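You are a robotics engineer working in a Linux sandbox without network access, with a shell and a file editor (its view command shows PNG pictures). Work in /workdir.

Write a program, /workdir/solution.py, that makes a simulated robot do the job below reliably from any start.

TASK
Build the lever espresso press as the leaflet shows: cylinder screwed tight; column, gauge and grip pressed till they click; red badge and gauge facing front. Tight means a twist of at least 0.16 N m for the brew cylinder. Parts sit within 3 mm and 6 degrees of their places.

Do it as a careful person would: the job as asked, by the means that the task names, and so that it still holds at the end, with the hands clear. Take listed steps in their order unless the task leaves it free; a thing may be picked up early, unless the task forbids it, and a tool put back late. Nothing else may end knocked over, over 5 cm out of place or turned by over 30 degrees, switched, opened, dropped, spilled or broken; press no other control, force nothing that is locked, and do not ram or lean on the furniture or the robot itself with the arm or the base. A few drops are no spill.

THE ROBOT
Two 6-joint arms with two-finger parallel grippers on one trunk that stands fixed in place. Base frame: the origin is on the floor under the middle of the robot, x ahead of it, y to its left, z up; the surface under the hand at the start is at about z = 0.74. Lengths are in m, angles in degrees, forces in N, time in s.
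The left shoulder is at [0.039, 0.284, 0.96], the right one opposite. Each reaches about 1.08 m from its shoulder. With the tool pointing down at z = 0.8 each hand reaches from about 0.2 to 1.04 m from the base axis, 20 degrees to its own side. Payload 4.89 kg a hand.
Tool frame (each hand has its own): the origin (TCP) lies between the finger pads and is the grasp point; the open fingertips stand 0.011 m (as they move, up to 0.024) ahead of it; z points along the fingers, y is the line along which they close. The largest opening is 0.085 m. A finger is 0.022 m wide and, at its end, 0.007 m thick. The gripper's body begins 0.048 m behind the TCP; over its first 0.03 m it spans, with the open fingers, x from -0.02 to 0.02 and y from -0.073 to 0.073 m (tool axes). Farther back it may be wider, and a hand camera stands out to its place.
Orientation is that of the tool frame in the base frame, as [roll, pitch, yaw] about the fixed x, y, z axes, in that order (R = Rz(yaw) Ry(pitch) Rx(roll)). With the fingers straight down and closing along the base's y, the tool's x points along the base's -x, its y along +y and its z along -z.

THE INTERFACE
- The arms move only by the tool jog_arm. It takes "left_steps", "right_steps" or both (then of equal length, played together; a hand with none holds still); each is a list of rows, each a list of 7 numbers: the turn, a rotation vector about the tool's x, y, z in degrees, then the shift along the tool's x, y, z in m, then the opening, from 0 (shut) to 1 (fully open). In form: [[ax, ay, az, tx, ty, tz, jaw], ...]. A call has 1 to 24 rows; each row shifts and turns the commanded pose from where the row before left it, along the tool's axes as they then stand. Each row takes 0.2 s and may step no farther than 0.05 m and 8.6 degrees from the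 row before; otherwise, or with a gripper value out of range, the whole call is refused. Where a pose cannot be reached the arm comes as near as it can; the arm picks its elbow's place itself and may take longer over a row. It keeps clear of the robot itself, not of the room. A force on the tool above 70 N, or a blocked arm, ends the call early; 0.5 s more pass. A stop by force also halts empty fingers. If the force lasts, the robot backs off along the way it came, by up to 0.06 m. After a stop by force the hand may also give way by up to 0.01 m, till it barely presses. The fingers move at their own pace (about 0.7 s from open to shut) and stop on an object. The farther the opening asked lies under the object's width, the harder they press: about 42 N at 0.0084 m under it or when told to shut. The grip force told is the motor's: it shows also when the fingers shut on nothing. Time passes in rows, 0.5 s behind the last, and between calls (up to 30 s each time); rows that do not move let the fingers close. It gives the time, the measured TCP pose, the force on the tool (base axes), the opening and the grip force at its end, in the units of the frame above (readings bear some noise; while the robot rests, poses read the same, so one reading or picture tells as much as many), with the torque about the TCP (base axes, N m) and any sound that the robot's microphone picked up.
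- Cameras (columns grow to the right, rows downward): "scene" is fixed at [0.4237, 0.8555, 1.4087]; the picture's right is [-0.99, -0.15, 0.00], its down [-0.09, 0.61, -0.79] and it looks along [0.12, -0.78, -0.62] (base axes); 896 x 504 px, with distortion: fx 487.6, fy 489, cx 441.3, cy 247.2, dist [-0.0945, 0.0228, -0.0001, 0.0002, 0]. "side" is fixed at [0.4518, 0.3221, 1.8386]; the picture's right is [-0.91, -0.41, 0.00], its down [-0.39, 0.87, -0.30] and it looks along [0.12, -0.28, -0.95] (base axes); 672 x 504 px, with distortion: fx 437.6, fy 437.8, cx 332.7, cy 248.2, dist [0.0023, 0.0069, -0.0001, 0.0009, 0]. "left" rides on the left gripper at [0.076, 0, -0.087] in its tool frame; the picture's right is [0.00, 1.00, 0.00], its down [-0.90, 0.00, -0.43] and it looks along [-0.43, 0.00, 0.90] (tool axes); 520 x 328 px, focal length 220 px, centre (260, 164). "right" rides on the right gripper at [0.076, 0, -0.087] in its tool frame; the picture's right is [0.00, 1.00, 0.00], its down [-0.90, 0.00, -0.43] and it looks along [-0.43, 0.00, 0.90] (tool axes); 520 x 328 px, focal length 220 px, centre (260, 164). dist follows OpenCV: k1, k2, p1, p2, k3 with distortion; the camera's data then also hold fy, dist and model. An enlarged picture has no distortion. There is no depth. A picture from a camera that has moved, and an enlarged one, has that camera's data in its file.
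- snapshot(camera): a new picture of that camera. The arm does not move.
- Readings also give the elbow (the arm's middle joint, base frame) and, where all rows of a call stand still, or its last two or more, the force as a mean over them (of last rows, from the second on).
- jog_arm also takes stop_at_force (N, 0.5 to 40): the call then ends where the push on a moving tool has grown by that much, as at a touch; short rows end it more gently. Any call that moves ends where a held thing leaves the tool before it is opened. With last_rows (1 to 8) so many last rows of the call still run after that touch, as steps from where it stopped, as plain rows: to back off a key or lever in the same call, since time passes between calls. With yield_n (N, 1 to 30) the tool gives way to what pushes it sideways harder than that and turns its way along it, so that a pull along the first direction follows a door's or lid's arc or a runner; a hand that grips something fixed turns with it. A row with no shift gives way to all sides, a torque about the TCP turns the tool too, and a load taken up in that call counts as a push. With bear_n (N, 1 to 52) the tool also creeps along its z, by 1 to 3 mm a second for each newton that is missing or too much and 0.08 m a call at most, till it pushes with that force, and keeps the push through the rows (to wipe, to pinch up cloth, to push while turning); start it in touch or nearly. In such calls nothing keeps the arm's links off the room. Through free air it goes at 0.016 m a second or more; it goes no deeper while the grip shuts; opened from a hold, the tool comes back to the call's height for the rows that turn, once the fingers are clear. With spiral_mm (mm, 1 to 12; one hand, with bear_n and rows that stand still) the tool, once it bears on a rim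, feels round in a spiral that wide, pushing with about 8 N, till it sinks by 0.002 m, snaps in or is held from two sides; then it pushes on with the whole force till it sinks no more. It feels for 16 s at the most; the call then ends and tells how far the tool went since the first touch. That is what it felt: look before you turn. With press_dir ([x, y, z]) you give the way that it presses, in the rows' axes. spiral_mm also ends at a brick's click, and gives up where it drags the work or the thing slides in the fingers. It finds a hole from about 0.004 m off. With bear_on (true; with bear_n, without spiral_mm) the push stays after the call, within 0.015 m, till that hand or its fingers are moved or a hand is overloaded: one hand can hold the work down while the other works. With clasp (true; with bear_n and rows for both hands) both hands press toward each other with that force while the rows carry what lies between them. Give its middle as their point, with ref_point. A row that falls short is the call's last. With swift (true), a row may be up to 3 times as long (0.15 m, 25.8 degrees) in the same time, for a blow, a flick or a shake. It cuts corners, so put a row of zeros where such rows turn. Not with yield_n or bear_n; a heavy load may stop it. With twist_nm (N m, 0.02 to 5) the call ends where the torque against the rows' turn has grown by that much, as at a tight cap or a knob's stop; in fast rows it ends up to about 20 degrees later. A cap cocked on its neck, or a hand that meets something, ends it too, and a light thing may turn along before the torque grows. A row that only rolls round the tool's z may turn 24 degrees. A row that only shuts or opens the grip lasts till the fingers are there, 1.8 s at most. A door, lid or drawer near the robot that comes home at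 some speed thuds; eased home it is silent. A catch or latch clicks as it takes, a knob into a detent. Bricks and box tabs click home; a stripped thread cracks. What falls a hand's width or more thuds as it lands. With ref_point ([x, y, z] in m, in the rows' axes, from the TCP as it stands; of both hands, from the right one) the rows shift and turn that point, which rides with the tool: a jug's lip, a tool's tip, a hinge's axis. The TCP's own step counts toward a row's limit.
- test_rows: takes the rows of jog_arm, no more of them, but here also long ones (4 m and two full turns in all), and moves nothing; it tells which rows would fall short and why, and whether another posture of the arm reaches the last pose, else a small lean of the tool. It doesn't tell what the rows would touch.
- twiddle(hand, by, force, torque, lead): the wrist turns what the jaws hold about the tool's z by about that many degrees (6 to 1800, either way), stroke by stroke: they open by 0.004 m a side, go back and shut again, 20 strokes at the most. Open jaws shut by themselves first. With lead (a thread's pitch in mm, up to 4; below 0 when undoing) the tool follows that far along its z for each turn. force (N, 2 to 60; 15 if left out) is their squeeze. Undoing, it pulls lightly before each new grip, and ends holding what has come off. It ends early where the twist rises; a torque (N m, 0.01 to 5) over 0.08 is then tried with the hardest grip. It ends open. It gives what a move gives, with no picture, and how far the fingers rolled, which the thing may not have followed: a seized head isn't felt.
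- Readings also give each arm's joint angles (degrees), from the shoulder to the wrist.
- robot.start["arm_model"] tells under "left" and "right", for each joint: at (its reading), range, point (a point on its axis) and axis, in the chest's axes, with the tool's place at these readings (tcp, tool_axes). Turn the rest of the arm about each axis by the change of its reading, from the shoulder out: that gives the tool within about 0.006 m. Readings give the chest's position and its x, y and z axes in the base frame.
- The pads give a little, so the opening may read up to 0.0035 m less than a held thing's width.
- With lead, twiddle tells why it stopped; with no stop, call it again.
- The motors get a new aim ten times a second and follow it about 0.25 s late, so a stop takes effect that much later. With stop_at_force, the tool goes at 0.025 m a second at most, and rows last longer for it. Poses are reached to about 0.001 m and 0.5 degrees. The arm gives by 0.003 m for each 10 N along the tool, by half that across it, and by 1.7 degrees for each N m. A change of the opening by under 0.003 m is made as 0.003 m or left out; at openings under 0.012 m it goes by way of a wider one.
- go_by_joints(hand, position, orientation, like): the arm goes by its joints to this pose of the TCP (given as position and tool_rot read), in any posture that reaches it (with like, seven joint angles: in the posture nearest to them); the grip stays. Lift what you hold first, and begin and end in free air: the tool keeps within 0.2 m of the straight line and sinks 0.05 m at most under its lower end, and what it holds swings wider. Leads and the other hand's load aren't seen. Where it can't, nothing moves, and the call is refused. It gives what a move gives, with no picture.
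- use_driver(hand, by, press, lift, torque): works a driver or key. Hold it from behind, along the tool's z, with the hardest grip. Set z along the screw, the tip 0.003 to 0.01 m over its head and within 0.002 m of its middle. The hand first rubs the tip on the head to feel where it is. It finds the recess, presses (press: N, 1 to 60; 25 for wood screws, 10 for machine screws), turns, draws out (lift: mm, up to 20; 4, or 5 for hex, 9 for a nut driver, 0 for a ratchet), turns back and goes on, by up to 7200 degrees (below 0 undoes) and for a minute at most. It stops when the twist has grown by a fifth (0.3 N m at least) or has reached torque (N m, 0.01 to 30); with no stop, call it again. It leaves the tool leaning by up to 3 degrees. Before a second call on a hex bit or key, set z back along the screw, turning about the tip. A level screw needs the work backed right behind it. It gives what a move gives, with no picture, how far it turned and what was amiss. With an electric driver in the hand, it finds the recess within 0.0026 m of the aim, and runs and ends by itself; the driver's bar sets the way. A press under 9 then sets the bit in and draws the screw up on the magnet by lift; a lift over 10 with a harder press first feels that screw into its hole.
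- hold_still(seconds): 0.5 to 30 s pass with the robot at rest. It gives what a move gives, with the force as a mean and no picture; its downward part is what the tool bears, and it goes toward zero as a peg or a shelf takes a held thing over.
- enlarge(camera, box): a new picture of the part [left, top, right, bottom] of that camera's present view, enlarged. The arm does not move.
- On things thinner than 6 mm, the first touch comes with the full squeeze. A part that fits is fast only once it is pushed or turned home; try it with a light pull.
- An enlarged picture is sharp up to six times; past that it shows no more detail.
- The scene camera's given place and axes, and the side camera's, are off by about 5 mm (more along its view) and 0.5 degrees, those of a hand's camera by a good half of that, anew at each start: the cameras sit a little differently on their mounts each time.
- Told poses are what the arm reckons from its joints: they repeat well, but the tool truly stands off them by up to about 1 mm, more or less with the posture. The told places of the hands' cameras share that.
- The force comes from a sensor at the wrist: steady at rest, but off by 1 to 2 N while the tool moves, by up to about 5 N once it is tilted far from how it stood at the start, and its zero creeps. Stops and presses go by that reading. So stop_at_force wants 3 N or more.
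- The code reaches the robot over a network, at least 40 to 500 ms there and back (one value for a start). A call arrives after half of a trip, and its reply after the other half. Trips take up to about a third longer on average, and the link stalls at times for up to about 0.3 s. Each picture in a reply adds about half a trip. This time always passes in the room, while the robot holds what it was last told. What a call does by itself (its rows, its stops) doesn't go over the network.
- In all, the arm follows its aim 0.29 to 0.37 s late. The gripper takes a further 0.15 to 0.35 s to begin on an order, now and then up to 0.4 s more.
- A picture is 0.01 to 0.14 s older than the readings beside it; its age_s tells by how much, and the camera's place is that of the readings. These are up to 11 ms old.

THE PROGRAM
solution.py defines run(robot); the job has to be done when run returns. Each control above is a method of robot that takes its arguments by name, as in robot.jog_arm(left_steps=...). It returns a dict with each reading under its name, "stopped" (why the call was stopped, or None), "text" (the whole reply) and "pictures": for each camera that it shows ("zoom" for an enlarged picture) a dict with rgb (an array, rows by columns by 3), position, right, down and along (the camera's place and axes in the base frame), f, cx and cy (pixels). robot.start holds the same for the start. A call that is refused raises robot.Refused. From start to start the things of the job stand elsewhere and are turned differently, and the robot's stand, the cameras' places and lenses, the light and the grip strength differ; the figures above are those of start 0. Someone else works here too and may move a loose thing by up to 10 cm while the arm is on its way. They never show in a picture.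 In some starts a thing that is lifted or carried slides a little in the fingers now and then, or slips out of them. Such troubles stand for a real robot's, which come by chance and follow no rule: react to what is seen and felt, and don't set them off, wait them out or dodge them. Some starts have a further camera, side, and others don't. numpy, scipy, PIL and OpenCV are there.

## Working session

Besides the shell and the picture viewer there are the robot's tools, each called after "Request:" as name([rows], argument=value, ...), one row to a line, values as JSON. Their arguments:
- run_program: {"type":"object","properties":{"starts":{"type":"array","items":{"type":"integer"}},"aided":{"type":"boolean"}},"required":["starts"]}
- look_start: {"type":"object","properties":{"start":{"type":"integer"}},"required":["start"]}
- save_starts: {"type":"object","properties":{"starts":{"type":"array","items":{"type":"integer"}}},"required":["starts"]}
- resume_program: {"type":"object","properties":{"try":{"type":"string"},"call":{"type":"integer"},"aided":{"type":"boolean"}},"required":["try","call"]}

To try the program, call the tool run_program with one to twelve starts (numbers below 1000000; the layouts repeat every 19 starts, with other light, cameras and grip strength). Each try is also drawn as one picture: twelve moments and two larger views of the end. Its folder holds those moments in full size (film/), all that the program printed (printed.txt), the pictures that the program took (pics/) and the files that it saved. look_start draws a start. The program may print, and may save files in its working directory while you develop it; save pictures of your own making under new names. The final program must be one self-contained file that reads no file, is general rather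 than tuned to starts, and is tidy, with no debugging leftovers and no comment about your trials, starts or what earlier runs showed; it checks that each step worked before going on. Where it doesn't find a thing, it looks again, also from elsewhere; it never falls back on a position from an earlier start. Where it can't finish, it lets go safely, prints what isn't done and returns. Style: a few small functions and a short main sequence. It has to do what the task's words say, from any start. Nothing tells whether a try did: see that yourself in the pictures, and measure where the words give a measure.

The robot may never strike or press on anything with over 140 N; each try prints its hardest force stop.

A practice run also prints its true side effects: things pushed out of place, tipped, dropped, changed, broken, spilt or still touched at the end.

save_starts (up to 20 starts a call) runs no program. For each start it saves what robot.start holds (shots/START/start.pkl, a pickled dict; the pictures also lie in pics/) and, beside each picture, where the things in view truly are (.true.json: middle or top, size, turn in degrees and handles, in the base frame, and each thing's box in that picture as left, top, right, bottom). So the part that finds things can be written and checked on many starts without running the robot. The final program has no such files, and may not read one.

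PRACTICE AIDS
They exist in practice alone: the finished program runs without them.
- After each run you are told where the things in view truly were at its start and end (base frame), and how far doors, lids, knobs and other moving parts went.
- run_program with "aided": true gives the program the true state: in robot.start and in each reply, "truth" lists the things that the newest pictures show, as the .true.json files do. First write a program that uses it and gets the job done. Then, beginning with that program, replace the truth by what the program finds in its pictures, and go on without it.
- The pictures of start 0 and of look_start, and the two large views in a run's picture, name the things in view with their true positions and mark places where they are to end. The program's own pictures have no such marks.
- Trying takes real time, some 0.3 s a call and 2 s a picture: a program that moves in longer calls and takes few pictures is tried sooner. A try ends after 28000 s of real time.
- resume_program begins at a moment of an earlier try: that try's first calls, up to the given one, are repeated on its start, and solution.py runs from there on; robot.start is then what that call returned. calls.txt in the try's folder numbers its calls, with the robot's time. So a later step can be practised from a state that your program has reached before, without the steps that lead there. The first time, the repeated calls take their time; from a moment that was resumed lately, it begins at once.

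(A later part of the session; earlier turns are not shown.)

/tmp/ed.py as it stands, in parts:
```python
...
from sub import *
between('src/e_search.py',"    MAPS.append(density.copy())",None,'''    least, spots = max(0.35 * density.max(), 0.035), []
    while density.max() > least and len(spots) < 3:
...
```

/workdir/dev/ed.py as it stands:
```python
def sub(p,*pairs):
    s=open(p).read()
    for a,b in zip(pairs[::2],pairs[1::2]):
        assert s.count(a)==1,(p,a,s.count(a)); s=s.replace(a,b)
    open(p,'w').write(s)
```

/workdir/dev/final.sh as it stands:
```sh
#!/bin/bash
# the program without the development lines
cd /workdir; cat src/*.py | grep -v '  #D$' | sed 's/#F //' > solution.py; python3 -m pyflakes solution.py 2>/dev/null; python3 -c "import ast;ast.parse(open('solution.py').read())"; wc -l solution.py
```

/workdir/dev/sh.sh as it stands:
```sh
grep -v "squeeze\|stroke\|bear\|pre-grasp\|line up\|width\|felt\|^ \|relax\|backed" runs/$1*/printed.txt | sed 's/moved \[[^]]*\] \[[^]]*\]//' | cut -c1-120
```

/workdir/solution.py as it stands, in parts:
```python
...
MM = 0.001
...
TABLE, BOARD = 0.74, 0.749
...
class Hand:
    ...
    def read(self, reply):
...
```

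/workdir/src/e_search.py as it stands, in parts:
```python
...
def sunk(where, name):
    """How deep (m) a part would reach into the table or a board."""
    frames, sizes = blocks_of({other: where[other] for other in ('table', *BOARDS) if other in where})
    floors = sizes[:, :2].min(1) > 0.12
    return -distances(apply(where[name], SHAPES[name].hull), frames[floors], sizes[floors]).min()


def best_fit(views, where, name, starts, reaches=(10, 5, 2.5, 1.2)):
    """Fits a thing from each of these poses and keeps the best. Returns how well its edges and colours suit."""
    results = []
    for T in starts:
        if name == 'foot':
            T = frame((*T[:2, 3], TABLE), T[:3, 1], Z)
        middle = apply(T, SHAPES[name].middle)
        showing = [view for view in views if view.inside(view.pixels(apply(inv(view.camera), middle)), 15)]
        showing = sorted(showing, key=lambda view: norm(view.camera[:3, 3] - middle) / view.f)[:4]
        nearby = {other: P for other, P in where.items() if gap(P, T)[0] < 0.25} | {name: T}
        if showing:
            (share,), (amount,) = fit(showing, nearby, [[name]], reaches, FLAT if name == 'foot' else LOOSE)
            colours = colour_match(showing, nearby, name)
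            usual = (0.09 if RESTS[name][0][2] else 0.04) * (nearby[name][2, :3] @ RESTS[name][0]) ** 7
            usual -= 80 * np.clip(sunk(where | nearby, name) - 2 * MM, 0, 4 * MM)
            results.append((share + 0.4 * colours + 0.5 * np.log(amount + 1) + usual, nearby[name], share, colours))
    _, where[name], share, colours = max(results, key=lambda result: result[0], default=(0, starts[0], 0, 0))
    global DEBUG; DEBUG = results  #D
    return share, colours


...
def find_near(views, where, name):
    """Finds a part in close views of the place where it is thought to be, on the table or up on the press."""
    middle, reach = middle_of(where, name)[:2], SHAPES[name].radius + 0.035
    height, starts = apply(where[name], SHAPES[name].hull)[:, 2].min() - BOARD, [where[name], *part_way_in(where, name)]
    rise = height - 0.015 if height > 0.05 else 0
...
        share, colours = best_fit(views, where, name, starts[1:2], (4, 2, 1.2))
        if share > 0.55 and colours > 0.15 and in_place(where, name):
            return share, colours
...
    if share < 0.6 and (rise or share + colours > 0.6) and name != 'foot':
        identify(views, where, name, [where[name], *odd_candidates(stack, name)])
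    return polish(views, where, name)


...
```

Request:
resume_program(try="032_start36", call=490, aided=true)

```text
start 36: the program ran to its end; ended at 1998 s after 395 calls; force stops 0; side effects: none; picture: runs/063_start36/film.png
truly, at the start (base frame, m): press foot middle [0.716, 0.042, 0.765], turned 95.0 degrees; drip pan middle [0.485, 0.382, 0.757], turned -125.0 degrees; drip grate middle [0.56, 0.241, 0.753], turned 4.0 degrees; enamel beaker middle [0.496, 0.116, 0.765], turned -157.0 degrees; brew arm middle [0.715, 0.238, 0.766], turned 32.0 degrees; press basket middle [0.523, -0.208, 0.764], turned -92.0 degrees; shower plate middle [0.536, -0.285, 0.753], turned -24.0 degrees; heat sleeve middle [0.607, -0.175, 0.764], turned -62.0 degrees; piston middle [0.608, -0.301, 0.782], turned -92.0 degrees; lever middle [0.679, -0.287, 0.759], turned -2.0 degrees; hinge pin middle [0.729, -0.363, 0.758], turned 178.0 degrees; column middle [0.76, 0.399, 0.762], turned -174.0 degrees; brew cylinder middle [0.521, -0.383, 0.777], turned -92.0 degrees; pressure gauge middle [0.656, -0.422, 0.758], turned 174.0 degrees; lever grip middle [0.733, -0.242, 0.762], turned -2.0 degrees; lever board middle [0.62, -0.301, 0.749], turned -92.0 degrees
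truly, at the end (base frame, m): press foot middle [0.551, -0.007, 0.765], turned -90.0 degrees; drip pan middle [0.533, -0.006, 0.766], turned -90.0 degrees; drip grate middle [0.534, -0.006, 0.773], turned 89.0 degrees; enamel beaker middle [0.535, -0.006, 0.803], turned 139.0 degrees; brew arm middle [0.564, -0.023, 0.869], turned -90.0 degrees; press basket middle [0.534, -0.007, 0.859], turned -78.0 degrees; shower plate middle [0.534, -0.007, 0.874], turned 9.0 degrees; heat sleeve middle [0.533, -0.007, 0.898], turned -80.0 degrees; piston middle [0.532, -0.007, 0.911], turned -132.0 degrees; lever middle [0.11, 0.216, 0.052], turned 37.0 degrees; hinge pin middle [0.729, -0.363, 0.758], turned 178.0 degrees; column middle [0.609, -0.007, 0.863], turned -90.0 degrees; brew cylinder middle [0.533, -0.007, 0.894], turned 133.0 degrees; pressure gauge middle [0.533, -0.063, 0.892], turned -90.0 degrees; lever grip middle [0.733, -0.242, 0.762], turned -2.0 degrees; lever board middle [0.62, -0.301, 0.749], turned -92.0 degrees
truly, parts that move: tasting box lid flap turns from 90 (shut) to 0 (open) degrees: 0 at the start, 0 to 0 on the way, 0 at the end
90
[756] lever: width 12.0 of 11.6 force [ 1.1  0.7 -0.1]
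[761] lever: DROP r 3 at [534.16  -2.87 998.48]
   [762] SOUND ['heard: thud, thud']
Trouble: the lever was let fall.
[770] lever: inspect 0.67 0.63 moved [ 0.28 -0.12  0.  ] [ 0.   -0.   -0.13] vs truth [-0.4  0.6 -0. ] tilt 0
[774] lever: inspect 0.35 0.34 moved [  2.35   9.04 -46.75] [  68.54 -124.89   24.41] vs truth [ 475.2 -224.5  911.7] tilt 90
[778] lever: inspect 0.40 0.44 moved [-37.74  58.57  39.25] [ 76.22 -24.02 -14.15] vs truth [ 385.2 -184.4  986.7] tilt 90
[788] lever: wide vs truth [ 425.9 -222.3  929.2] tilt 90
[824] lever: wide vs truth [ 425.9 -222.3  929.2] tilt 90
[824] lever: spot [ 0.58 -0.04  0.76]
[828] lever: inspect 0.52 0.00 moved [ 50.35   3.23 -20.38] [-1.82 91.92  3.58] vs truth [ 415.5 -277.5  700.8] tilt 90
[833] lever: inspect 0.36 0.34 moved [ -2.75  -6.2  -35.32] [  -3.2     5.11 -111.51] vs truth [880.7 336.1 707.8] tilt 90
[840] lever: wide vs truth [845.6 343.4 706.6] tilt 90
[875] lever: wide vs truth [845.6 343.4 706.6] tilt 90
[875] lever: spot [ 0.58 -0.04  0.76]
[879] lever: inspect 0.65 0.00 moved [ 36.23  36.09 -28.55] [46.26 80.98 46.25] vs truth [ 429.5 -286.2  733.7] tilt 90
[884] lever: inspect 0.00 0.00 moved [ 79.35 -11.29 -44.34] [63.04 62.83 57.22] vs truth [831.4 349.1 778.9] tilt 90
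[884] lever: landed [110. 216.  52.] went 483 tilt 90 miss 1023 calls 114
Traceback (most recent call last):
  File "solution.py", line 2091, in locate
    try: _locate(hands,name)
         ~~~~~~~^^^^^^^^^^^^
  File "solution.py", line 1516, in locate
    raise NotFound(f'the {name} was not found')
<run_path>.NotFound: the lever was not found

During handling of the above exception, another exception occurred:

Traceback (most recent call last):
  File "solution.py", line 1974, in run
    build_up_to(hands, name)
    ~~~~~~~~~~~^^^^^^^^^^^^^
  File "solution.py", line 1924, in build_up_to
    assemble(hands, name)
    ~~~~~~~~^^^^^^^^^^^^^
  File "solution.py", line 1891, in assemble
    find(hands, name)
    ~~~~^^^^^^^^^^^^^
  File "solution.py", line 1632, in find
    locate(hands, name)
    ~~~~~~^^^^^^^^^^^^^
  File "solution.py", line 2096, in locate
    if t and (t['centre'][2]<0.7 or t['centre'][0]>1.1) or Spy.me.calls-t0>100: raise SystemError('fell off or not found')
                                                                                ^^^^^^^^^^^^^^^^^^^^^^^^^^^^^^^^^^^^^^^^^^
SystemError: fell off or not found
[884] == end clock 1964 cpu 353
```

```bash
cd /workdir && bash dev/sh.sh 063
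```

```text
[490] == sleeve clock 1042 cpu 1
[497] sleeve: inspect 0.80 0.43  vs truth [-0.1  0.3  0.3] tilt 0
[497] sleeve: plan right(0,1)
[509] sleeve: DROP r 2 at [532.22  -9.63 958.37]
Trouble: the sleeve was let fall.
[515] sleeve: inspect 0.57 0.54  vs truth [-0.4  0.   0. ] tilt 0
[519] sleeve: inspect 0.86 0.00  vs truth [59.9 63.5 89.4] tilt 153
[523] sleeve: inspect 0.78 0.00  vs truth [61.1 65.  90.3] tilt 153
[529] sleeve: wide vs truth [ 59.2  62.9 172.3] tilt 153
[529] sleeve: spot [ 0.47 -0.08  0.76]
[533] sleeve: inspect 0.67 0.50  vs truth [-0.4  0.1 -0.4] tilt 153
[537] sleeve: inspect 0.67 0.51  vs truth [-0.3  0.3 -0.9] tilt 153
[537] sleeve: landed [473. -70. 767.] went 87 tilt 153 miss 1 calls 22
[537] sleeve: plan right(11,14)
[568] sleeve: advance left 0.3 [0.9 0.3 0.3]
[574] sleeve: check [0.75 0.81]  vs truth [0.  0.2 0.3] tilt 179
[574] == piston clock 1235 cpu 54
[581] piston: inspect 0.82 0.77  vs truth [-0.1  0.7  0.3] tilt 0
[581] piston: plan right(0,1)
[592] piston: DROP r 3 at [533.69  -4.17 976.5 ]
Trouble: the piston was let fall.
[598] piston: inspect 0.63 0.60  vs truth [-0.5  0.4  0. ] tilt 0
[602] piston: inspect 0.66 0.56  vs truth [-1.1 -0.4  0.6] tilt 81
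[606] piston: inspect 0.65 0.57  vs truth [-0.8 -0.4 -0.3] tilt 81
[606] piston: landed [516. -23. 929.] went 23 tilt 81 miss 1 calls 8
[606] piston: plan right(51,29)
[637] piston: advance left 0.7 [ 2.3  1.3 -0.7]
[642] piston: check [0.63 0.79]  vs truth [-0.   0.2 -0.2] tilt 1
[642] == gauge clock 1388 cpu 90
[650] gauge: inspect 0.73 0.60  vs truth [-0.5  0.3 -0.6] tilt 90
[650] gauge: plan right(1,45) left(45,1)
[685] gauge: DROP r 3 at [530.4  -65.47 923.45]
Trouble: the gauge was let fall.
[694] gauge: inspect 0.64 0.60  vs truth [-0.3  0.7 -0. ] tilt 0
[698] gauge: inspect 0.71 0.34  vs truth [-0.4  0.  -0. ] tilt 19
[698] gauge: landed [533. -58. 899.] went 5 tilt 19 miss 0 calls 4
[698] gauge: plan right(5,15)
[728] gauge: advance left 6.3 [ 0.7  0.5 -0.6]
[729] gauge: push left 2.9 [-0.9 -1.1 -0.5]
[730] gauge: advance left 1.6 [ 1.9  0.2 -0.1]
[738] gauge: check [0.75 0.8 ]  vs truth [-0.3  0.5 -0.2] tilt 1
[738] == lever clock 1584 cpu 112
[746] lever: inspect 0.85 0.65  vs truth [-0.9  0.  -0.8] tilt 90
[746] lever: plan right(1,2)
[761] lever: DROP r 3 at [534.16  -2.87 998.48]
Trouble: the lever was let fall.
[770] lever: inspect 0.67 0.63  vs truth [-0.4  0.6 -0. ] tilt 0
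[774] lever: inspect 0.35 0.34  vs truth [ 475.2 -224.5  911.7] tilt 90
[778] lever: inspect 0.40 0.44  vs truth [ 385.2 -184.4  986.7] tilt 90
[788] lever: wide vs truth [ 425.9 -222.3  929.2] tilt 90
[824] lever: wide vs truth [ 425.9 -222.3  929.2] tilt 90
[824] lever: spot [ 0.58 -0.04  0.76]
[828] lever: inspect 0.52 0.00  vs truth [ 415.5 -277.5  700.8] tilt 90
[833] lever: inspect 0.36 0.34  vs truth [880.7 336.1 707.8] tilt 90
[840] lever: wide vs truth [845.6 343.4 706.6] tilt 90
[875] lever: wide vs truth [845.6 343.4 706.6] tilt 90
[875] lever: spot [ 0.58 -0.04  0.76]
[879] lever: inspect 0.65 0.00  vs truth [ 429.5 -286.2  733.7] tilt 90
[884] lever: inspect 0.00 0.00  vs truth [831.4 349.1 778.9] tilt 90
[884] lever: landed [110. 216.  52.] went 483 tilt 90 miss 1023 calls 114
Traceback (most recent call last):
<run_path>.NotFound: the lever was not found

During handling of the above exception, another exception occurred:

Traceback (most recent call last):
SystemError: fell off or not found
[884] == end clock 1964 cpu 353
```

```bash
cd /workdir && python3 - <<'E'
exec(open('dev/ed.py').read())
sub('src/e_search.py',
'''            usual -= 80 * np.clip(sunk(where | nearby, name) - 2 * MM, 0, 4 * MM)
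''','''            usual -= 80 * np.clip(sunk(where | nearby, name) - 2 * MM, 0, 4 * MM)
            usual -= 0.3 * (colours < 0.05 and middle[2] > BOARD + 0.07)  # a like-shaped part of the press
''',
'''    if share < 0.6 and (rise or share + colours > 0.6) and name != 'foot':''',
'''    unsure = share < 0.6 or colours < 0.15 if rise else share < 0.6 < share + colours
    if unsure and name != 'foot':''')
E
python3 dev/t2.py | sed -n '2p;6p'; bash dev/final.sh && python3 dev/lint.py; cp solution.py bak/final_064.py; cp -r src bak/src_064; diff bak/final_059.py solution.py
```

```text
(453, 455) [0.82 0.88] [-0.59 -0.05 -0.6 ] 0.7759896331433634 1.479865312576294
(595, 597) [0.78 0.93] [-0.16  0.69 -1.06] 1.8646206829407206 1.4684360027313232
1949 solution.py
long function fit 35
long function stand 30
long function meeting 27
long function plan 32
439c439
<         roomy, random = self.room_test(self.tool, goal), np.random.default_rng(0)
---
>         roomy, random = self.room_test(self.tool, goal), np.random.default_rng(self.setbacks)
450c450
<                 place = way[-1][:3, 3] + random.normal((0, 0, 0.08), 0.08)
---
>                 place = way[-1][:3, 3] + random.normal(Z * np.clip(1.05 - way[-1][2, 3], -0.08, 0.08), 0.08)
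506a507
>     things['table'] = things['table'][things['table'][..., 2].min(1) < BOARD]  # not what hangs overhead
734a736
>     With a rise, all is sought that much above the table.
737c739
<     def __init__(self, views, low=(0.15, -0.76), high=(1.15, 0.66), cell=3 * MM):
---
>     def __init__(self, views, low=(0.15, -0.76), high=(1.15, 0.66), cell=3 * MM, rise=0):
740,741c742,743
<         self.open, self.close, where = np.ones(self.size, bool), len(views) == 1, views[0].hand.where
<         tall = {name: T for name, T in where.items() if name in ('leaflet', *where.built[1:])}
---
>         self.open, self.close, self.rise, where = np.ones(self.size, bool), len(views) == 1, rise, views[0].hand.where
>         tall = {name: T for name, T in where.items() if name in ('leaflet', *where.built[1:]) and not rise}
745c747
<             total = sum(self.lay(*picture, z) for picture in zip(views, images, masks))
---
>             total = sum(self.lay(*picture, z + rise) for picture in zip(views, images, masks))
749c751
<             self.open &= total[..., 5] + (z > TABLE) > 0
---
>             self.open &= total[..., 5] + (z + rise > TABLE) > 0
752c754
<             self.eye, self.floors = inv(views[0].camera) @ pose((*np.add(low, high) / 2, 0)), [TABLE, BOARD]
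---
>             self.eye, self.floors = inv(views[0].camera) @ pose((*np.add(low, high) / 2, rise)), [TABLE, BOARD]
754c756
<             self.floors.append(TABLE + 0.018)
---
>             self.floors += [TABLE + 0.018, TABLE + 0.027] if rise else [TABLE + 0.018]
801c803
<         return np.append(self.low + np.array(np.unravel_index(scores.argmax(), scores.shape)) * self.cell, 0)
---
>         return np.append(self.low + np.array(np.unravel_index(scores.argmax(), scores.shape)) * self.cell, self.rise)
876,877c878,880
<     return distinct(name, [guess for up, height in product(ups, (BOARD - 0.003, BOARD + 0.012, BOARD + 0.027))
<                            for guess in guesses(stack, name, resting(name, up, height), yaws_of(name, up))], 16)
---
>     found = [guess for up, height in product(ups, (BOARD - 0.003, BOARD + 0.012, BOARD + 0.027))
>              for guess in guesses(stack, name, resting(name, up, height), yaws_of(name, up))]
>     return distinct(name, found, 120 if stack[0].rise else 16)  # the edges of the press lead many guesses astray
950a954
>             usual -= 0.3 * (colours < 0.05 and middle[2] > BOARD + 0.07)  # a like-shaped part of the press
1027c1031
<     """Finds a part in close views of the place where it is thought to be."""
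---
>     """Finds a part in close views of the place where it is thought to be, on the table or up on the press."""
1029,1031c1033,1042
<     stack = [Layers([view], middle - reach, middle + reach, 1.7 * MM) for view in views]
<     share, colours = identify(views, where, name, [where[name], *candidates(stack, name), *part_way_in(where, name)])
<     if share < 0.6 and share + colours > 0.6 and name != 'foot':
---
>     height, starts = apply(where[name], SHAPES[name].hull)[:, 2].min() - BOARD, [where[name], *part_way_in(where, name)]
>     rise = height - 0.015 if height > 0.05 else 0
>     if rise and starts[1:]:  # its seat comes first, since little of it shows there
>         share, colours = best_fit(views, where, name, starts[1:2], (4, 2, 1.2))
>         if share > 0.55 and colours > 0.15 and in_place(where, name):
>             return share, colours
>     stack = [Layers([view], middle - reach, middle + reach, 1.7 * MM, rise) for view in views]
>     share, colours = identify(views, where, name, starts + candidates(stack, name))
>     unsure = share < 0.6 or colours < 0.15 if rise else share < 0.6 < share + colours
>     if unsure and name != 'foot':
1138c1149,1150
<     'basket': [((0, 0, 10), X, 41.2, 6, ANYWAY, 0), ((12, 0, 15.5), Z, 31, 4, (0,), 1)],
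---
>     'basket': [((0, 0, 10), X, 41.2, 6, ANYWAY, 0), ((12, 0, 15.5), Z, 31, 4, (0,), 1),
>                ((19.5, 0, 27), X, 10.4, 2.5, (0,), 1)],
1656a1669,1678
> def watch(hand, name, reserved):
>     """Both hands' views of where a part meets its seat. The column may hide that from its own hand: it gets a third."""
>     centre = mouth(hand.where, name)
>     views = [shoot(hand, centre, 0.06), shoot(hand.other, centre, 0.045)]
>     used = [views[1].told[:3, 3] - centre]
>     if name == 'column' and stand(hand.other, centre, 0.05, 0.24, (70, 58), used=used, reserved=reserved):
>         views.append(shoot(hand.other, centre, 0.045))
>     return views
> 
> 
1659c1681
<     where, seat, watcher = hand.where, SEATS[name], hand.other
---
>     where, seat = hand.where, SEATS[name]
1667c1689
<     stand(watcher, mouth(where, name), 0.05, 0.24, (70, 58), reserved=reserved)
---
>     stand(hand.other, mouth(where, name), 0.05, 0.24, (70, 58), reserved=reserved)
1669,1670c1691
<         views = [shoot(hand, mouth(where, name), 0.06), shoot(watcher, mouth(where, name), 0.045)]
<         if not fit_both(views, where, name, reaches):
---
>         if not fit_both(watch(hand, name, reserved), where, name, reaches):
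1903c1924,1928
<             if hand.held and not put_aside(hands, hand.held):
---
>             if hand.held:
>                 put_aside(hands, hand.held)
>     for hand in hands:
>         with suppress(Trouble):
>             if hand.held:
```

```bash
cd /workdir && cmp solution.py bak/final_064.py && echo same && wc solution.py && python3 dev/lint.py | tail -8 && python3 -c "import ast;ast.parse(open('solution.py').read())"
```

```text
same
  1949  13769 101159 solution.py
long function fit 35
long function stand 30
long function meeting 27
long function plan 32
```

Request:
run_program(starts=[85,86,87,88])

```text
start 85: the program ran to its end; ended at 1992 s after 913 calls; force stops 0; side effects: none; picture: runs/064_start85/film.png
truly, at the start (base frame, m): press foot middle [0.366, 0.044, 0.765], turned -77.0 degrees; drip pan middle [0.273, 0.435, 0.757], turned -51.0 degrees; drip grate middle [0.32, 0.31, 0.753], turned -90.0 degrees; enamel beaker middle [0.308, 0.123, 0.765], turned 8.0 degrees; brew arm middle [0.46, 0.285, 0.766], turned 168.0 degrees; press basket middle [0.384, -0.242, 0.764], turned 152.0 degrees; shower plate middle [0.279, -0.237, 0.753], turned 101.0 degrees; heat sleeve middle [0.403, -0.158, 0.764], turned -96.0 degrees; piston middle [0.37, -0.446, 0.754], turned 7.0 degrees; lever middle [0.464, -0.237, 0.759], turned -6.0 degrees; hinge pin middle [0.509, -0.316, 0.758], turned 174.0 degrees; column middle [0.477, 0.458, 0.763], turned 109.0 degrees; brew cylinder middle [0.31, -0.131, 0.777], turned -179.0 degrees; pressure gauge middle [0.484, -0.37, 0.758], turned -69.0 degrees; lever grip middle [0.521, -0.195, 0.762], turned -6.0 degrees; press leaflet middle [0.725, -0.209, 0.873], turned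 -75.0 degrees
truly, at the end (base frame, m): press foot middle [0.424, 0.004, 0.765], turned -90.0 degrees; drip pan middle [0.407, 0.003, 0.766], turned -90.0 degrees; drip grate middle [0.406, 0.004, 0.773], turned -90.0 degrees; enamel beaker middle [0.407, 0.004, 0.803], turned 83.0 degrees; brew arm middle [0.437, -0.013, 0.869], turned -90.0 degrees; press basket middle [0.406, 0.003, 0.858], turned 175.0 degrees; shower plate middle [0.406, 0.003, 0.873], turned -158.0 degrees; heat sleeve middle [0.406, 0.003, 0.897], turned -91.0 degrees; piston middle [0.406, 0.004, 0.911], turned 23.0 degrees; lever middle [0.412, 0.003, 0.953], turned -90.0 degrees; hinge pin middle [0.482, -0.006, 0.955], turned 170.0 degrees; column middle [0.481, 0.003, 0.863], turned -90.0 degrees; brew cylinder middle [0.406, 0.004, 0.893], turned 10.0 degrees; pressure gauge middle [0.406, -0.052, 0.892], turned -90.0 degrees; lever grip middle [0.331, 0.004, 0.951], turned -90.0 degrees; frame board middle [0.405, 0.31, 0.757], turned -90.0 degrees
Trouble: the beaker or its seat is not where it should be.
Trouble: the column slipped out of the fingers.
Trouble: the piston is not where it was.
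The press is built.

start 86: the program ran to its end; ended at 1586 s after 807 calls; force stops 0; side effects: none; picture: runs/064_start86/film.png
truly, at the start (base frame, m): press foot middle [0.555, 0.038, 0.765], turned 171.0 degrees; drip pan middle [0.406, 0.441, 0.756], turned 8.0 degrees; drip grate middle [0.403, 0.276, 0.753], turned -84.0 degrees; enamel beaker middle [0.398, 0.122, 0.765], turned -8.0 degrees; brew arm middle [0.586, 0.253, 0.766], turned -17.0 degrees; press basket middle [0.456, -0.358, 0.764], turned 94.0 degrees; shower plate middle [0.424, -0.235, 0.753], turned 150.0 degrees; heat sleeve middle [0.499, -0.121, 0.764], turned 91.0 degrees; piston middle [0.378, -0.159, 0.782], turned 61.0 degrees; lever middle [0.563, -0.224, 0.759], turned 0.0 degrees; hinge pin middle [0.616, -0.298, 0.758], turned -180.0 degrees; column middle [0.546, 0.408, 0.766], turned 116.0 degrees; brew cylinder middle [0.64, -0.38, 0.773], turned 44.0 degrees; pressure gauge middle [0.359, -0.275, 0.757], turned -115.0 degrees; lever grip middle [0.616, -0.177, 0.762], turned 0.0 degrees; press leaflet middle [0.828, -0.238, 0.873], turned -79.0 degrees
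truly, at the end (base frame, m): press foot middle [0.556, 0.028, 0.765], turned -90.0 degrees; drip pan middle [0.538, 0.027, 0.766], turned -90.0 degrees; drip grate middle [0.539, 0.028, 0.773], turned -89.0 degrees; enamel beaker middle [0.539, 0.028, 0.803], turned 15.0 degrees; brew arm middle [0.569, 0.011, 0.869], turned -90.0 degrees; press basket middle [0.539, 0.027, 0.859], turned 132.0 degrees; shower plate middle [0.538, 0.028, 0.873], turned 177.0 degrees; heat sleeve middle [0.537, 0.027, 0.897], turned 96.0 degrees; piston middle [0.537, 0.028, 0.911], turned 71.0 degrees; lever middle [0.544, 0.028, 0.953], turned -90.0 degrees; hinge pin middle [0.614, 0.018, 0.955], turned 171.0 degrees; column middle [0.613, 0.028, 0.863], turned -90.0 degrees; brew cylinder middle [0.538, 0.028, 0.893], turned -56.0 degrees; pressure gauge middle [0.538, -0.028, 0.892], turned -89.0 degrees; lever grip middle [0.463, 0.028, 0.951], turned -90.0 degrees; lever board middle [0.505, -0.24, 0.749], turned -90.0 degrees
The press is built.

start 87: the program ran to its end; ended at 1595 s after 778 calls; force stops 0; side effects: none; picture: runs/064_start87/film.png
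truly, at the start (base frame, m): press foot middle [0.563, 0.029, 0.765], turned 84.0 degrees; drip pan middle [0.418, 0.443, 0.757], turned -176.0 degrees; drip grate middle [0.481, 0.269, 0.753], turned -109.0 degrees; enamel beaker middle [0.478, 0.124, 0.765], turned -174.0 degrees; brew arm middle [0.712, 0.282, 0.764], turned 9.0 degrees; press basket middle [0.461, -0.144, 0.764], turned 52.0 degrees; shower plate middle [0.44, -0.222, 0.752], turned -79.0 degrees; heat sleeve middle [0.654, -0.378, 0.761], turned -2.0 degrees; piston middle [0.515, -0.254, 0.782], turned 113.0 degrees; lever middle [0.642, -0.22, 0.759], turned 2.0 degrees; hinge pin middle [0.698, -0.292, 0.758], turned -178.0 degrees; column middle [0.612, 0.236, 0.766], turned 166.0 degrees; brew cylinder middle [0.451, -0.379, 0.773], turned -105.0 degrees; pressure gauge middle [0.594, -0.232, 0.758], turned 180.0 degrees; lever grip middle [0.693, -0.171, 0.762], turned 2.0 degrees; lever board middle [0.585, -0.238, 0.749], turned -88.0 degrees
truly, at the end (base frame, m): press foot middle [0.638, 0.019, 0.765], turned -89.0 degrees; drip pan middle [0.621, 0.02, 0.766], turned 91.0 degrees; drip grate middle [0.621, 0.019, 0.773], turned -89.0 degrees; enamel beaker middle [0.621, 0.02, 0.803], turned -96.0 degrees; brew arm middle [0.652, 0.003, 0.869], turned -90.0 degrees; press basket middle [0.621, 0.019, 0.858], turned 71.0 degrees; shower plate middle [0.621, 0.019, 0.874], turned -56.0 degrees; heat sleeve middle [0.62, 0.02, 0.897], turned 81.0 degrees; piston middle [0.62, 0.019, 0.911], turned 145.0 degrees; lever middle [0.627, 0.02, 0.953], turned -89.0 degrees; hinge pin middle [0.695, 0.01, 0.955], turned 9.0 degrees; column middle [0.696, 0.02, 0.863], turned -90.0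 degrees; brew cylinder middle [0.62, 0.02, 0.893], turned 136.0 degrees; pressure gauge middle [0.621, -0.036, 0.892], turned -90.0 degrees; lever grip middle [0.546, 0.018, 0.951], turned -89.0 degrees; frame board middle [0.555, 0.31, 0.757], turned -90.0 degrees
The press is built.

start 88: the program ran to its end; ended at 1910 s after 816 calls; force stops 0; side effects: none; picture: runs/064_start88/film.png
truly, at the start (base frame, m): press foot middle [0.595, 0.087, 0.765], turned 84.0 degrees; drip pan middle [0.427, 0.447, 0.757], turned -148.0 degrees; drip grate middle [0.361, 0.346, 0.753], turned 101.0 degrees; enamel beaker middle [0.384, 0.218, 0.774], turned -43.0 degrees; brew arm middle [0.548, 0.298, 0.766], turned -158.0 degrees; press basket middle [0.386, -0.177, 0.762], turned -29.0 degrees; shower plate middle [0.443, -0.277, 0.753], turned -101.0 degrees; heat sleeve middle [0.519, -0.108, 0.763], turned -133.0 degrees; piston middle [0.509, -0.279, 0.782], turned -179.0 degrees; lever middle [0.593, -0.227, 0.759], turned 0.0 degrees; hinge pin middle [0.647, -0.3, 0.758], turned -180.0 degrees; column middle [0.535, 0.434, 0.765], turned 138.0 degrees; brew cylinder middle [0.428, -0.359, 0.777], turned 94.0 degrees; pressure gauge middle [0.498, -0.343, 0.758], turned 154.0 degrees; lever grip middle [0.646, -0.179, 0.762], turned 0.0 degrees; lever board middle [0.536, -0.243, 0.749], turned -90.0 degrees
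truly, at the end (base frame, m): press foot middle [0.547, 0.043, 0.765], turned -90.0 degrees; drip pan middle [0.529, 0.043, 0.766], turned -90.0 degrees; drip grate middle [0.529, 0.043, 0.773], turned 90.0 degrees; enamel beaker middle [0.529, 0.044, 0.803], turned -59.0 degrees; brew arm middle [0.56, 0.026, 0.869], turned -90.0 degrees; press basket middle [0.529, 0.042, 0.858], turned -20.0 degrees; shower plate middle [0.529, 0.043, 0.874], turned -95.0 degrees; heat sleeve middle [0.528, 0.042, 0.897], turned -126.0 degrees; piston middle [0.529, 0.043, 0.911], turned -150.0 degrees; lever middle [0.535, 0.043, 0.953], turned -90.0 degrees; hinge pin middle [0.604, 0.033, 0.955], turned 170.0 degrees; column middle [0.604, 0.043, 0.863], turned -90.0 degrees; brew cylinder middle [0.529, 0.042, 0.893], turned -34.0 degrees; pressure gauge middle [0.529, -0.014, 0.892], turned -90.0 degrees; lever grip middle [0.454, 0.043, 0.951], turned -90.0 degrees; frame board middle [0.473, 0.323, 0.757], turned -99.0 degrees
Trouble: the pin does not sit right.
Trouble: the grip is not where it was.
The press is built.
```

View /workdir/runs/064_start88/film.png

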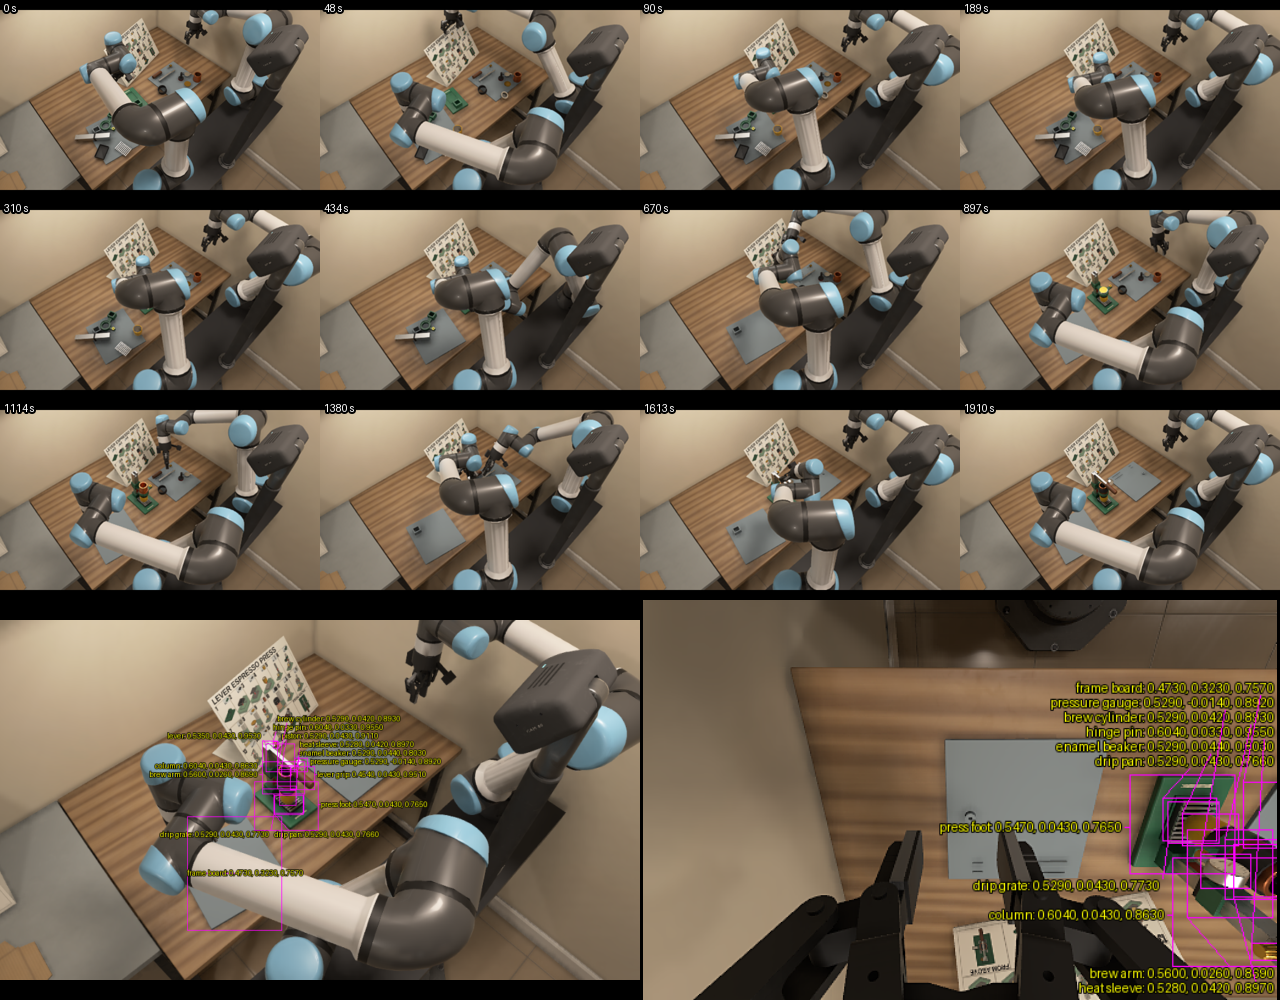

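View /workdir/runs/064_start85/film.png

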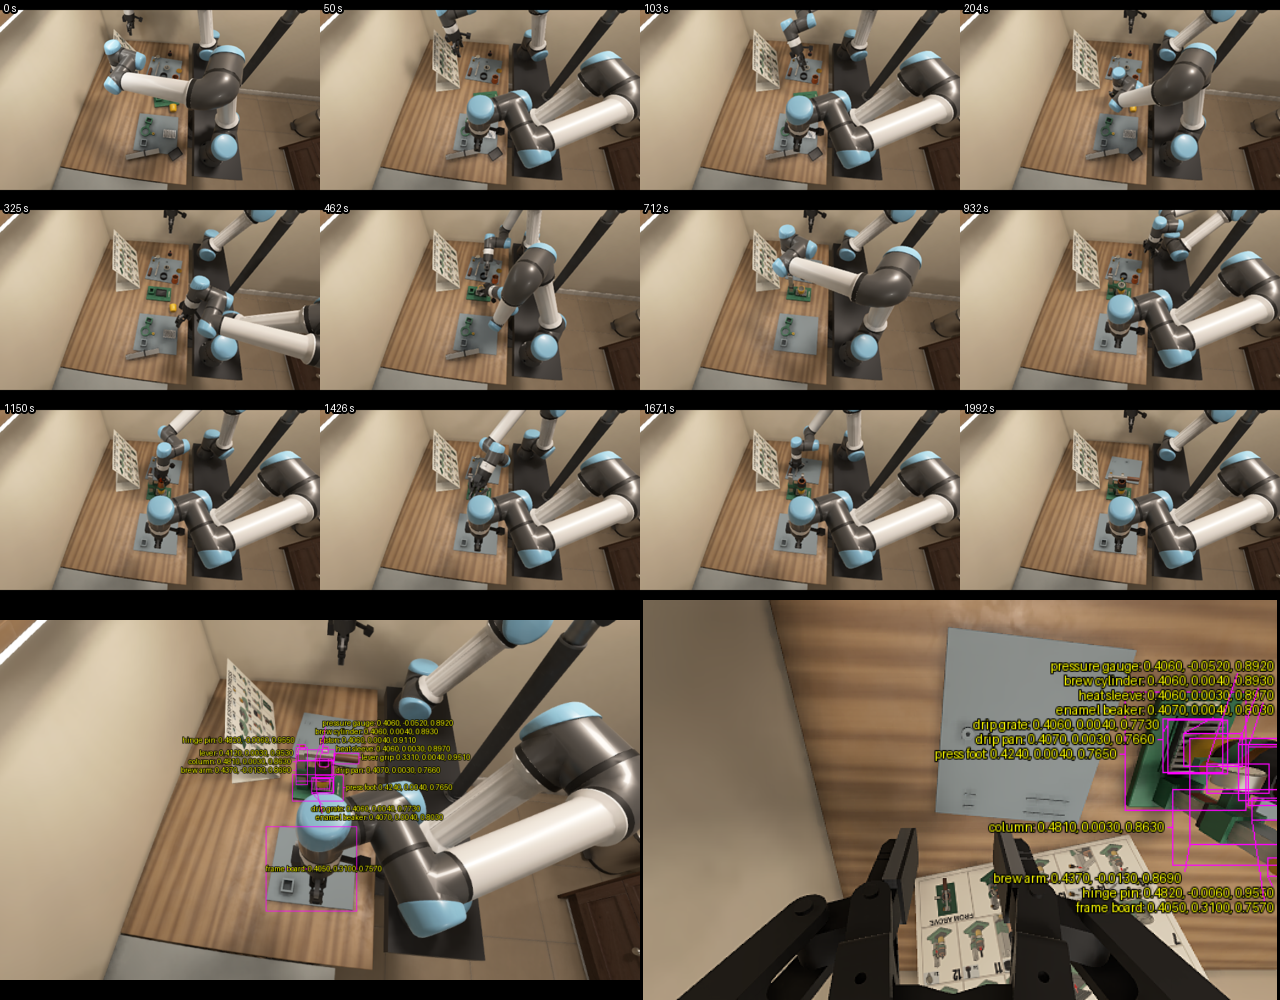

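Request:
run_program(starts=[89,90,91,92])

```text
start 89: the program ran to its end; ended at 1817 s after 916 calls; force stops 0; side effects: none; picture: runs/065_start89/film.png
truly, at the start (base frame, m): press foot middle [0.602, -0.01, 0.765], turned 78.0 degrees; drip pan middle [0.487, 0.411, 0.757], turned 104.0 degrees; drip grate middle [0.517, 0.258, 0.753], turned -45.0 degrees; enamel beaker middle [0.629, 0.347, 0.774], turned 22.0 degrees; brew arm middle [0.689, 0.177, 0.766], turned 5.0 degrees; press basket middle [0.609, -0.163, 0.764], turned 105.0 degrees; shower plate middle [0.512, -0.209, 0.753], turned 79.0 degrees; heat sleeve middle [0.604, -0.263, 0.764], turned -175.0 degrees; piston middle [0.637, -0.449, 0.754], turned 163.0 degrees; lever middle [0.673, -0.232, 0.759], turned -4.0 degrees; hinge pin middle [0.72, -0.31, 0.758], turned 176.0 degrees; column middle [0.682, 0.423, 0.766], turned 97.0 degrees; brew cylinder middle [0.507, -0.298, 0.777], turned 33.0 degrees; pressure gauge middle [0.763, -0.368, 0.753], turned -162.0 degrees; lever grip middle [0.73, -0.189, 0.762], turned -5.0 degrees; frame board middle [0.62, 0.304, 0.757], turned -89.0 degrees
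truly, at the end (base frame, m): press foot middle [0.534, 0.031, 0.765], turned -90.0 degrees; drip pan middle [0.517, 0.031, 0.766], turned 90.0 degrees; drip grate middle [0.517, 0.031, 0.773], turned -90.0 degrees; enamel beaker middle [0.517, 0.031, 0.803], turned -18.0 degrees; brew arm middle [0.548, 0.015, 0.869], turned -90.0 degrees; press basket middle [0.517, 0.03, 0.858], turned 114.0 degrees; shower plate middle [0.516, 0.03, 0.873], turned 82.0 degrees; heat sleeve middle [0.516, 0.031, 0.897], turned -150.0 degrees; piston middle [0.516, 0.03, 0.911], turned 155.0 degrees; lever middle [0.523, 0.031, 0.953], turned -90.0 degrees; hinge pin middle [0.592, 0.022, 0.955], turned 170.0 degrees; column middle [0.592, 0.031, 0.863], turned -90.0 degrees; brew cylinder middle [0.516, 0.031, 0.893], turned -111.0 degrees; pressure gauge middle [0.517, -0.025, 0.892], turned -88.0 degrees; lever grip middle [0.442, 0.031, 0.951], turned -90.0 degrees; lever board middle [0.614, -0.244, 0.749], turned -94.0 degrees
Trouble: the beaker is not where it was.
The press is built.

start 90: the program ran to its end; ended at 1666 s after 800 calls; force stops 0; side effects: none; picture: runs/065_start90/film.png
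truly, at the start (base frame, m): press foot middle [0.577, 0.017, 0.765], turned 106.0 degrees; drip pan middle [0.503, 0.446, 0.757], turned -120.0 degrees; drip grate middle [0.472, 0.334, 0.753], turned -90.0 degrees; enamel beaker middle [0.491, 0.233, 0.774], turned 116.0 degrees; brew arm middle [0.616, 0.284, 0.766], turned -90.0 degrees; press basket middle [0.42, -0.124, 0.76], turned -94.0 degrees; shower plate middle [0.422, -0.2, 0.753], turned 81.0 degrees; heat sleeve middle [0.551, -0.189, 0.764], turned -93.0 degrees; piston middle [0.567, -0.3, 0.782], turned -131.0 degrees; lever middle [0.615, -0.265, 0.759], turned -3.0 degrees; hinge pin middle [0.663, -0.342, 0.758], turned 177.0 degrees; column middle [0.689, 0.383, 0.766], turned -175.0 degrees; brew cylinder middle [0.427, -0.349, 0.777], turned -32.0 degrees; pressure gauge middle [0.511, -0.36, 0.758], turned -171.0 degrees; lever grip middle [0.67, -0.221, 0.762], turned -3.0 degrees; frame board middle [0.557, 0.335, 0.757], turned -90.0 degrees
truly, at the end (base frame, m): press foot middle [0.544, 0.029, 0.765], turned -90.0 degrees; drip pan middle [0.527, 0.029, 0.766], turned -90.0 degrees; drip grate middle [0.528, 0.028, 0.773], turned -90.0 degrees; enamel beaker middle [0.527, 0.028, 0.803], turned 88.0 degrees; brew arm middle [0.558, 0.013, 0.869], turned -90.0 degrees; press basket middle [0.527, 0.029, 0.859], turned -88.0 degrees; shower plate middle [0.527, 0.028, 0.874], turned 95.0 degrees; heat sleeve middle [0.526, 0.029, 0.897], turned -78.0 degrees; piston middle [0.525, 0.029, 0.911], turned -93.0 degrees; lever middle [0.533, 0.028, 0.953], turned -90.0 degrees; hinge pin middle [0.602, 0.019, 0.955], turned 171.0 degrees; column middle [0.602, 0.029, 0.863],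 turned -90.0 degrees; brew cylinder middle [0.526, 0.029, 0.893], turned -158.0 degrees; pressure gauge middle [0.526, -0.027, 0.892], turned -90.0 degrees; lever grip middle [0.452, 0.028, 0.951], turned -90.0 degrees; lever board middle [0.556, -0.278, 0.749], turned -93.0 degrees
The press is built.

start 91: the program ran to its end; ended at 1660 s after 775 calls; force stops 0; side effects: none; picture: runs/065_start91/film.png
truly, at the start (base frame, m): press foot middle [0.586, 0.027, 0.765], turned -87.0 degrees; drip pan middle [0.438, 0.44, 0.757], turned -8.0 degrees; drip grate middle [0.522, 0.407, 0.753], turned -19.0 degrees; enamel beaker middle [0.414, 0.286, 0.774], turned 165.0 degrees; brew arm middle [0.569, 0.196, 0.767], turned 117.0 degrees; press basket middle [0.65, -0.366, 0.76], turned 52.0 degrees; shower plate middle [0.468, -0.224, 0.753], turned -87.0 degrees; heat sleeve middle [0.554, -0.137, 0.764], turned -87.0 degrees; piston middle [0.552, -0.207, 0.782], turned -1.0 degrees; lever middle [0.625, -0.206, 0.759], turned 3.0 degrees; hinge pin middle [0.681, -0.277, 0.758], turned -177.0 degrees; column middle [0.678, 0.366, 0.765], turned 103.0 degrees; brew cylinder middle [0.484, -0.353, 0.777], turned -75.0 degrees; pressure gauge middle [0.581, -0.284, 0.758], turned 46.0 degrees; lever grip middle [0.676, -0.156, 0.762], turned 3.0 degrees; lever board middle [0.568, -0.224, 0.749], turned -87.0 degrees
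truly, at the end (base frame, m): press foot middle [0.55, 0.033, 0.765], turned -90.0 degrees; drip pan middle [0.533, 0.033, 0.766], turned -90.0 degrees; drip grate middle [0.533, 0.033, 0.773], turned -90.0 degrees; enamel beaker middle [0.533, 0.034, 0.803], turned 129.0 degrees; brew arm middle [0.563, 0.017, 0.869], turned -90.0 degrees; press basket middle [0.533, 0.034, 0.859], turned -149.0 degrees; shower plate middle [0.533, 0.033, 0.874], turned -72.0 degrees; heat sleeve middle [0.532, 0.033, 0.897], turned -103.0 degrees; piston middle [0.532, 0.034, 0.911], turned 17.0 degrees; lever middle [0.538, 0.033, 0.953], turned -89.0 degrees; hinge pin middle [0.607, 0.023, 0.955], turned 170.0 degrees; column middle [0.608, 0.033, 0.863], turned -90.0 degrees; brew cylinder middle [0.532, 0.033, 0.893], turned 159.0 degrees; pressure gauge middle [0.532, -0.023, 0.892], turned -90.0 degrees; lever grip middle [0.457, 0.032, 0.951], turned -89.0 degrees; frame board middle [0.538, 0.32, 0.757], turned -92.0 degrees
The press is built.

start 92: the program ran to its end; ended at 1574 s after 818 calls; force stops 0; side effects: none; picture: runs/065_start92/film.png
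truly, at the start (base frame, m): press foot middle [0.575, 0.025, 0.765], turned -86.0 degrees; drip pan middle [0.405, 0.354, 0.757], turned 63.0 degrees; drip grate middle [0.512, 0.231, 0.753], turned 78.0 degrees; enamel beaker middle [0.404, 0.199, 0.774], turned 124.0 degrees; brew arm middle [0.66, 0.197, 0.766], turned 30.0 degrees; press basket middle [0.426, -0.162, 0.764], turned -90.0 degrees; shower plate middle [0.374, -0.246, 0.75], turned 116.0 degrees; heat sleeve middle [0.508, -0.125, 0.764], turned 117.0 degrees; piston middle [0.528, -0.263, 0.782], turned -9.0 degrees; lever middle [0.584, -0.236, 0.759], turned 0.0 degrees; hinge pin middle [0.636, -0.311, 0.758], turned 180.0 degrees; column middle [0.644, 0.393, 0.766], turned -13.0 degrees; brew cylinder middle [0.435, -0.353, 0.777], turned -91.0 degrees; pressure gauge middle [0.525, -0.37, 0.758], turned 93.0 degrees; lever grip middle [0.637, -0.19, 0.762], turned 0.0 degrees; press leaflet middle [0.826, -0.259, 0.873], turned -98.0 degrees
truly, at the end (base frame, m): press foot middle [0.541, 0.024, 0.765], turned -90.0 degrees; drip pan middle [0.523, 0.024, 0.766], turned 90.0 degrees; drip grate middle [0.524, 0.024, 0.773], turned 90.0 degrees; enamel beaker middle [0.523, 0.024, 0.803], turned 112.0 degrees; brew arm middle [0.554, 0.008, 0.869], turned -90.0 degrees; press basket middle [0.524, 0.024, 0.859], turned -71.0 degrees; shower plate middle [0.524, 0.025, 0.874], turned 137.0 degrees; heat sleeve middle [0.523, 0.025, 0.897], turned 121.0 degrees; piston middle [0.523, 0.024, 0.911], turned 16.0 degrees; lever middle [0.53, 0.025, 0.953], turned -90.0 degrees; hinge pin middle [0.598, 0.014, 0.955], turned 169.0 degrees; column middle [0.599, 0.024, 0.863], turned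 -90.0 degrees; brew cylinder middle [0.523, 0.024, 0.893], turned 133.0 degrees; pressure gauge middle [0.523, -0.032, 0.892], turned -90.0 degrees; lever grip middle [0.449, 0.025, 0.951], turned -90.0 degrees; lever board middle [0.526, -0.252, 0.749], turned -90.0 degrees
Trouble: the grate does not sit right.
The press is built.
```

```bash
cd /workdir && ls runs/064_start88 && ls runs/064_start88/film && ls runs/064_start88/pics | grep png | wc -l && ls runs/064_start88/pics | grep -E "scene|side" | grep png | head -30; sed -n 1,5p runs/064_start88/calls.txt
```

```text
calls.txt
film
film.png
pics
printed.txt
solution.py
00_0s.png
01_48s.png
02_90s.png
03_189s.png
04_310s.png
05_434s.png
06_670s.png
07_897s.png
08_1114s.png
09_1380s.png
10_1613s.png
11_1910s.png
183
000_scene.png
000_side.png
1 2.1 s jog_arm
2 5.3 s jog_arm
3 7.4 s jog_arm
4 7.9 s enlarge
5 10.7 s jog_arm
```

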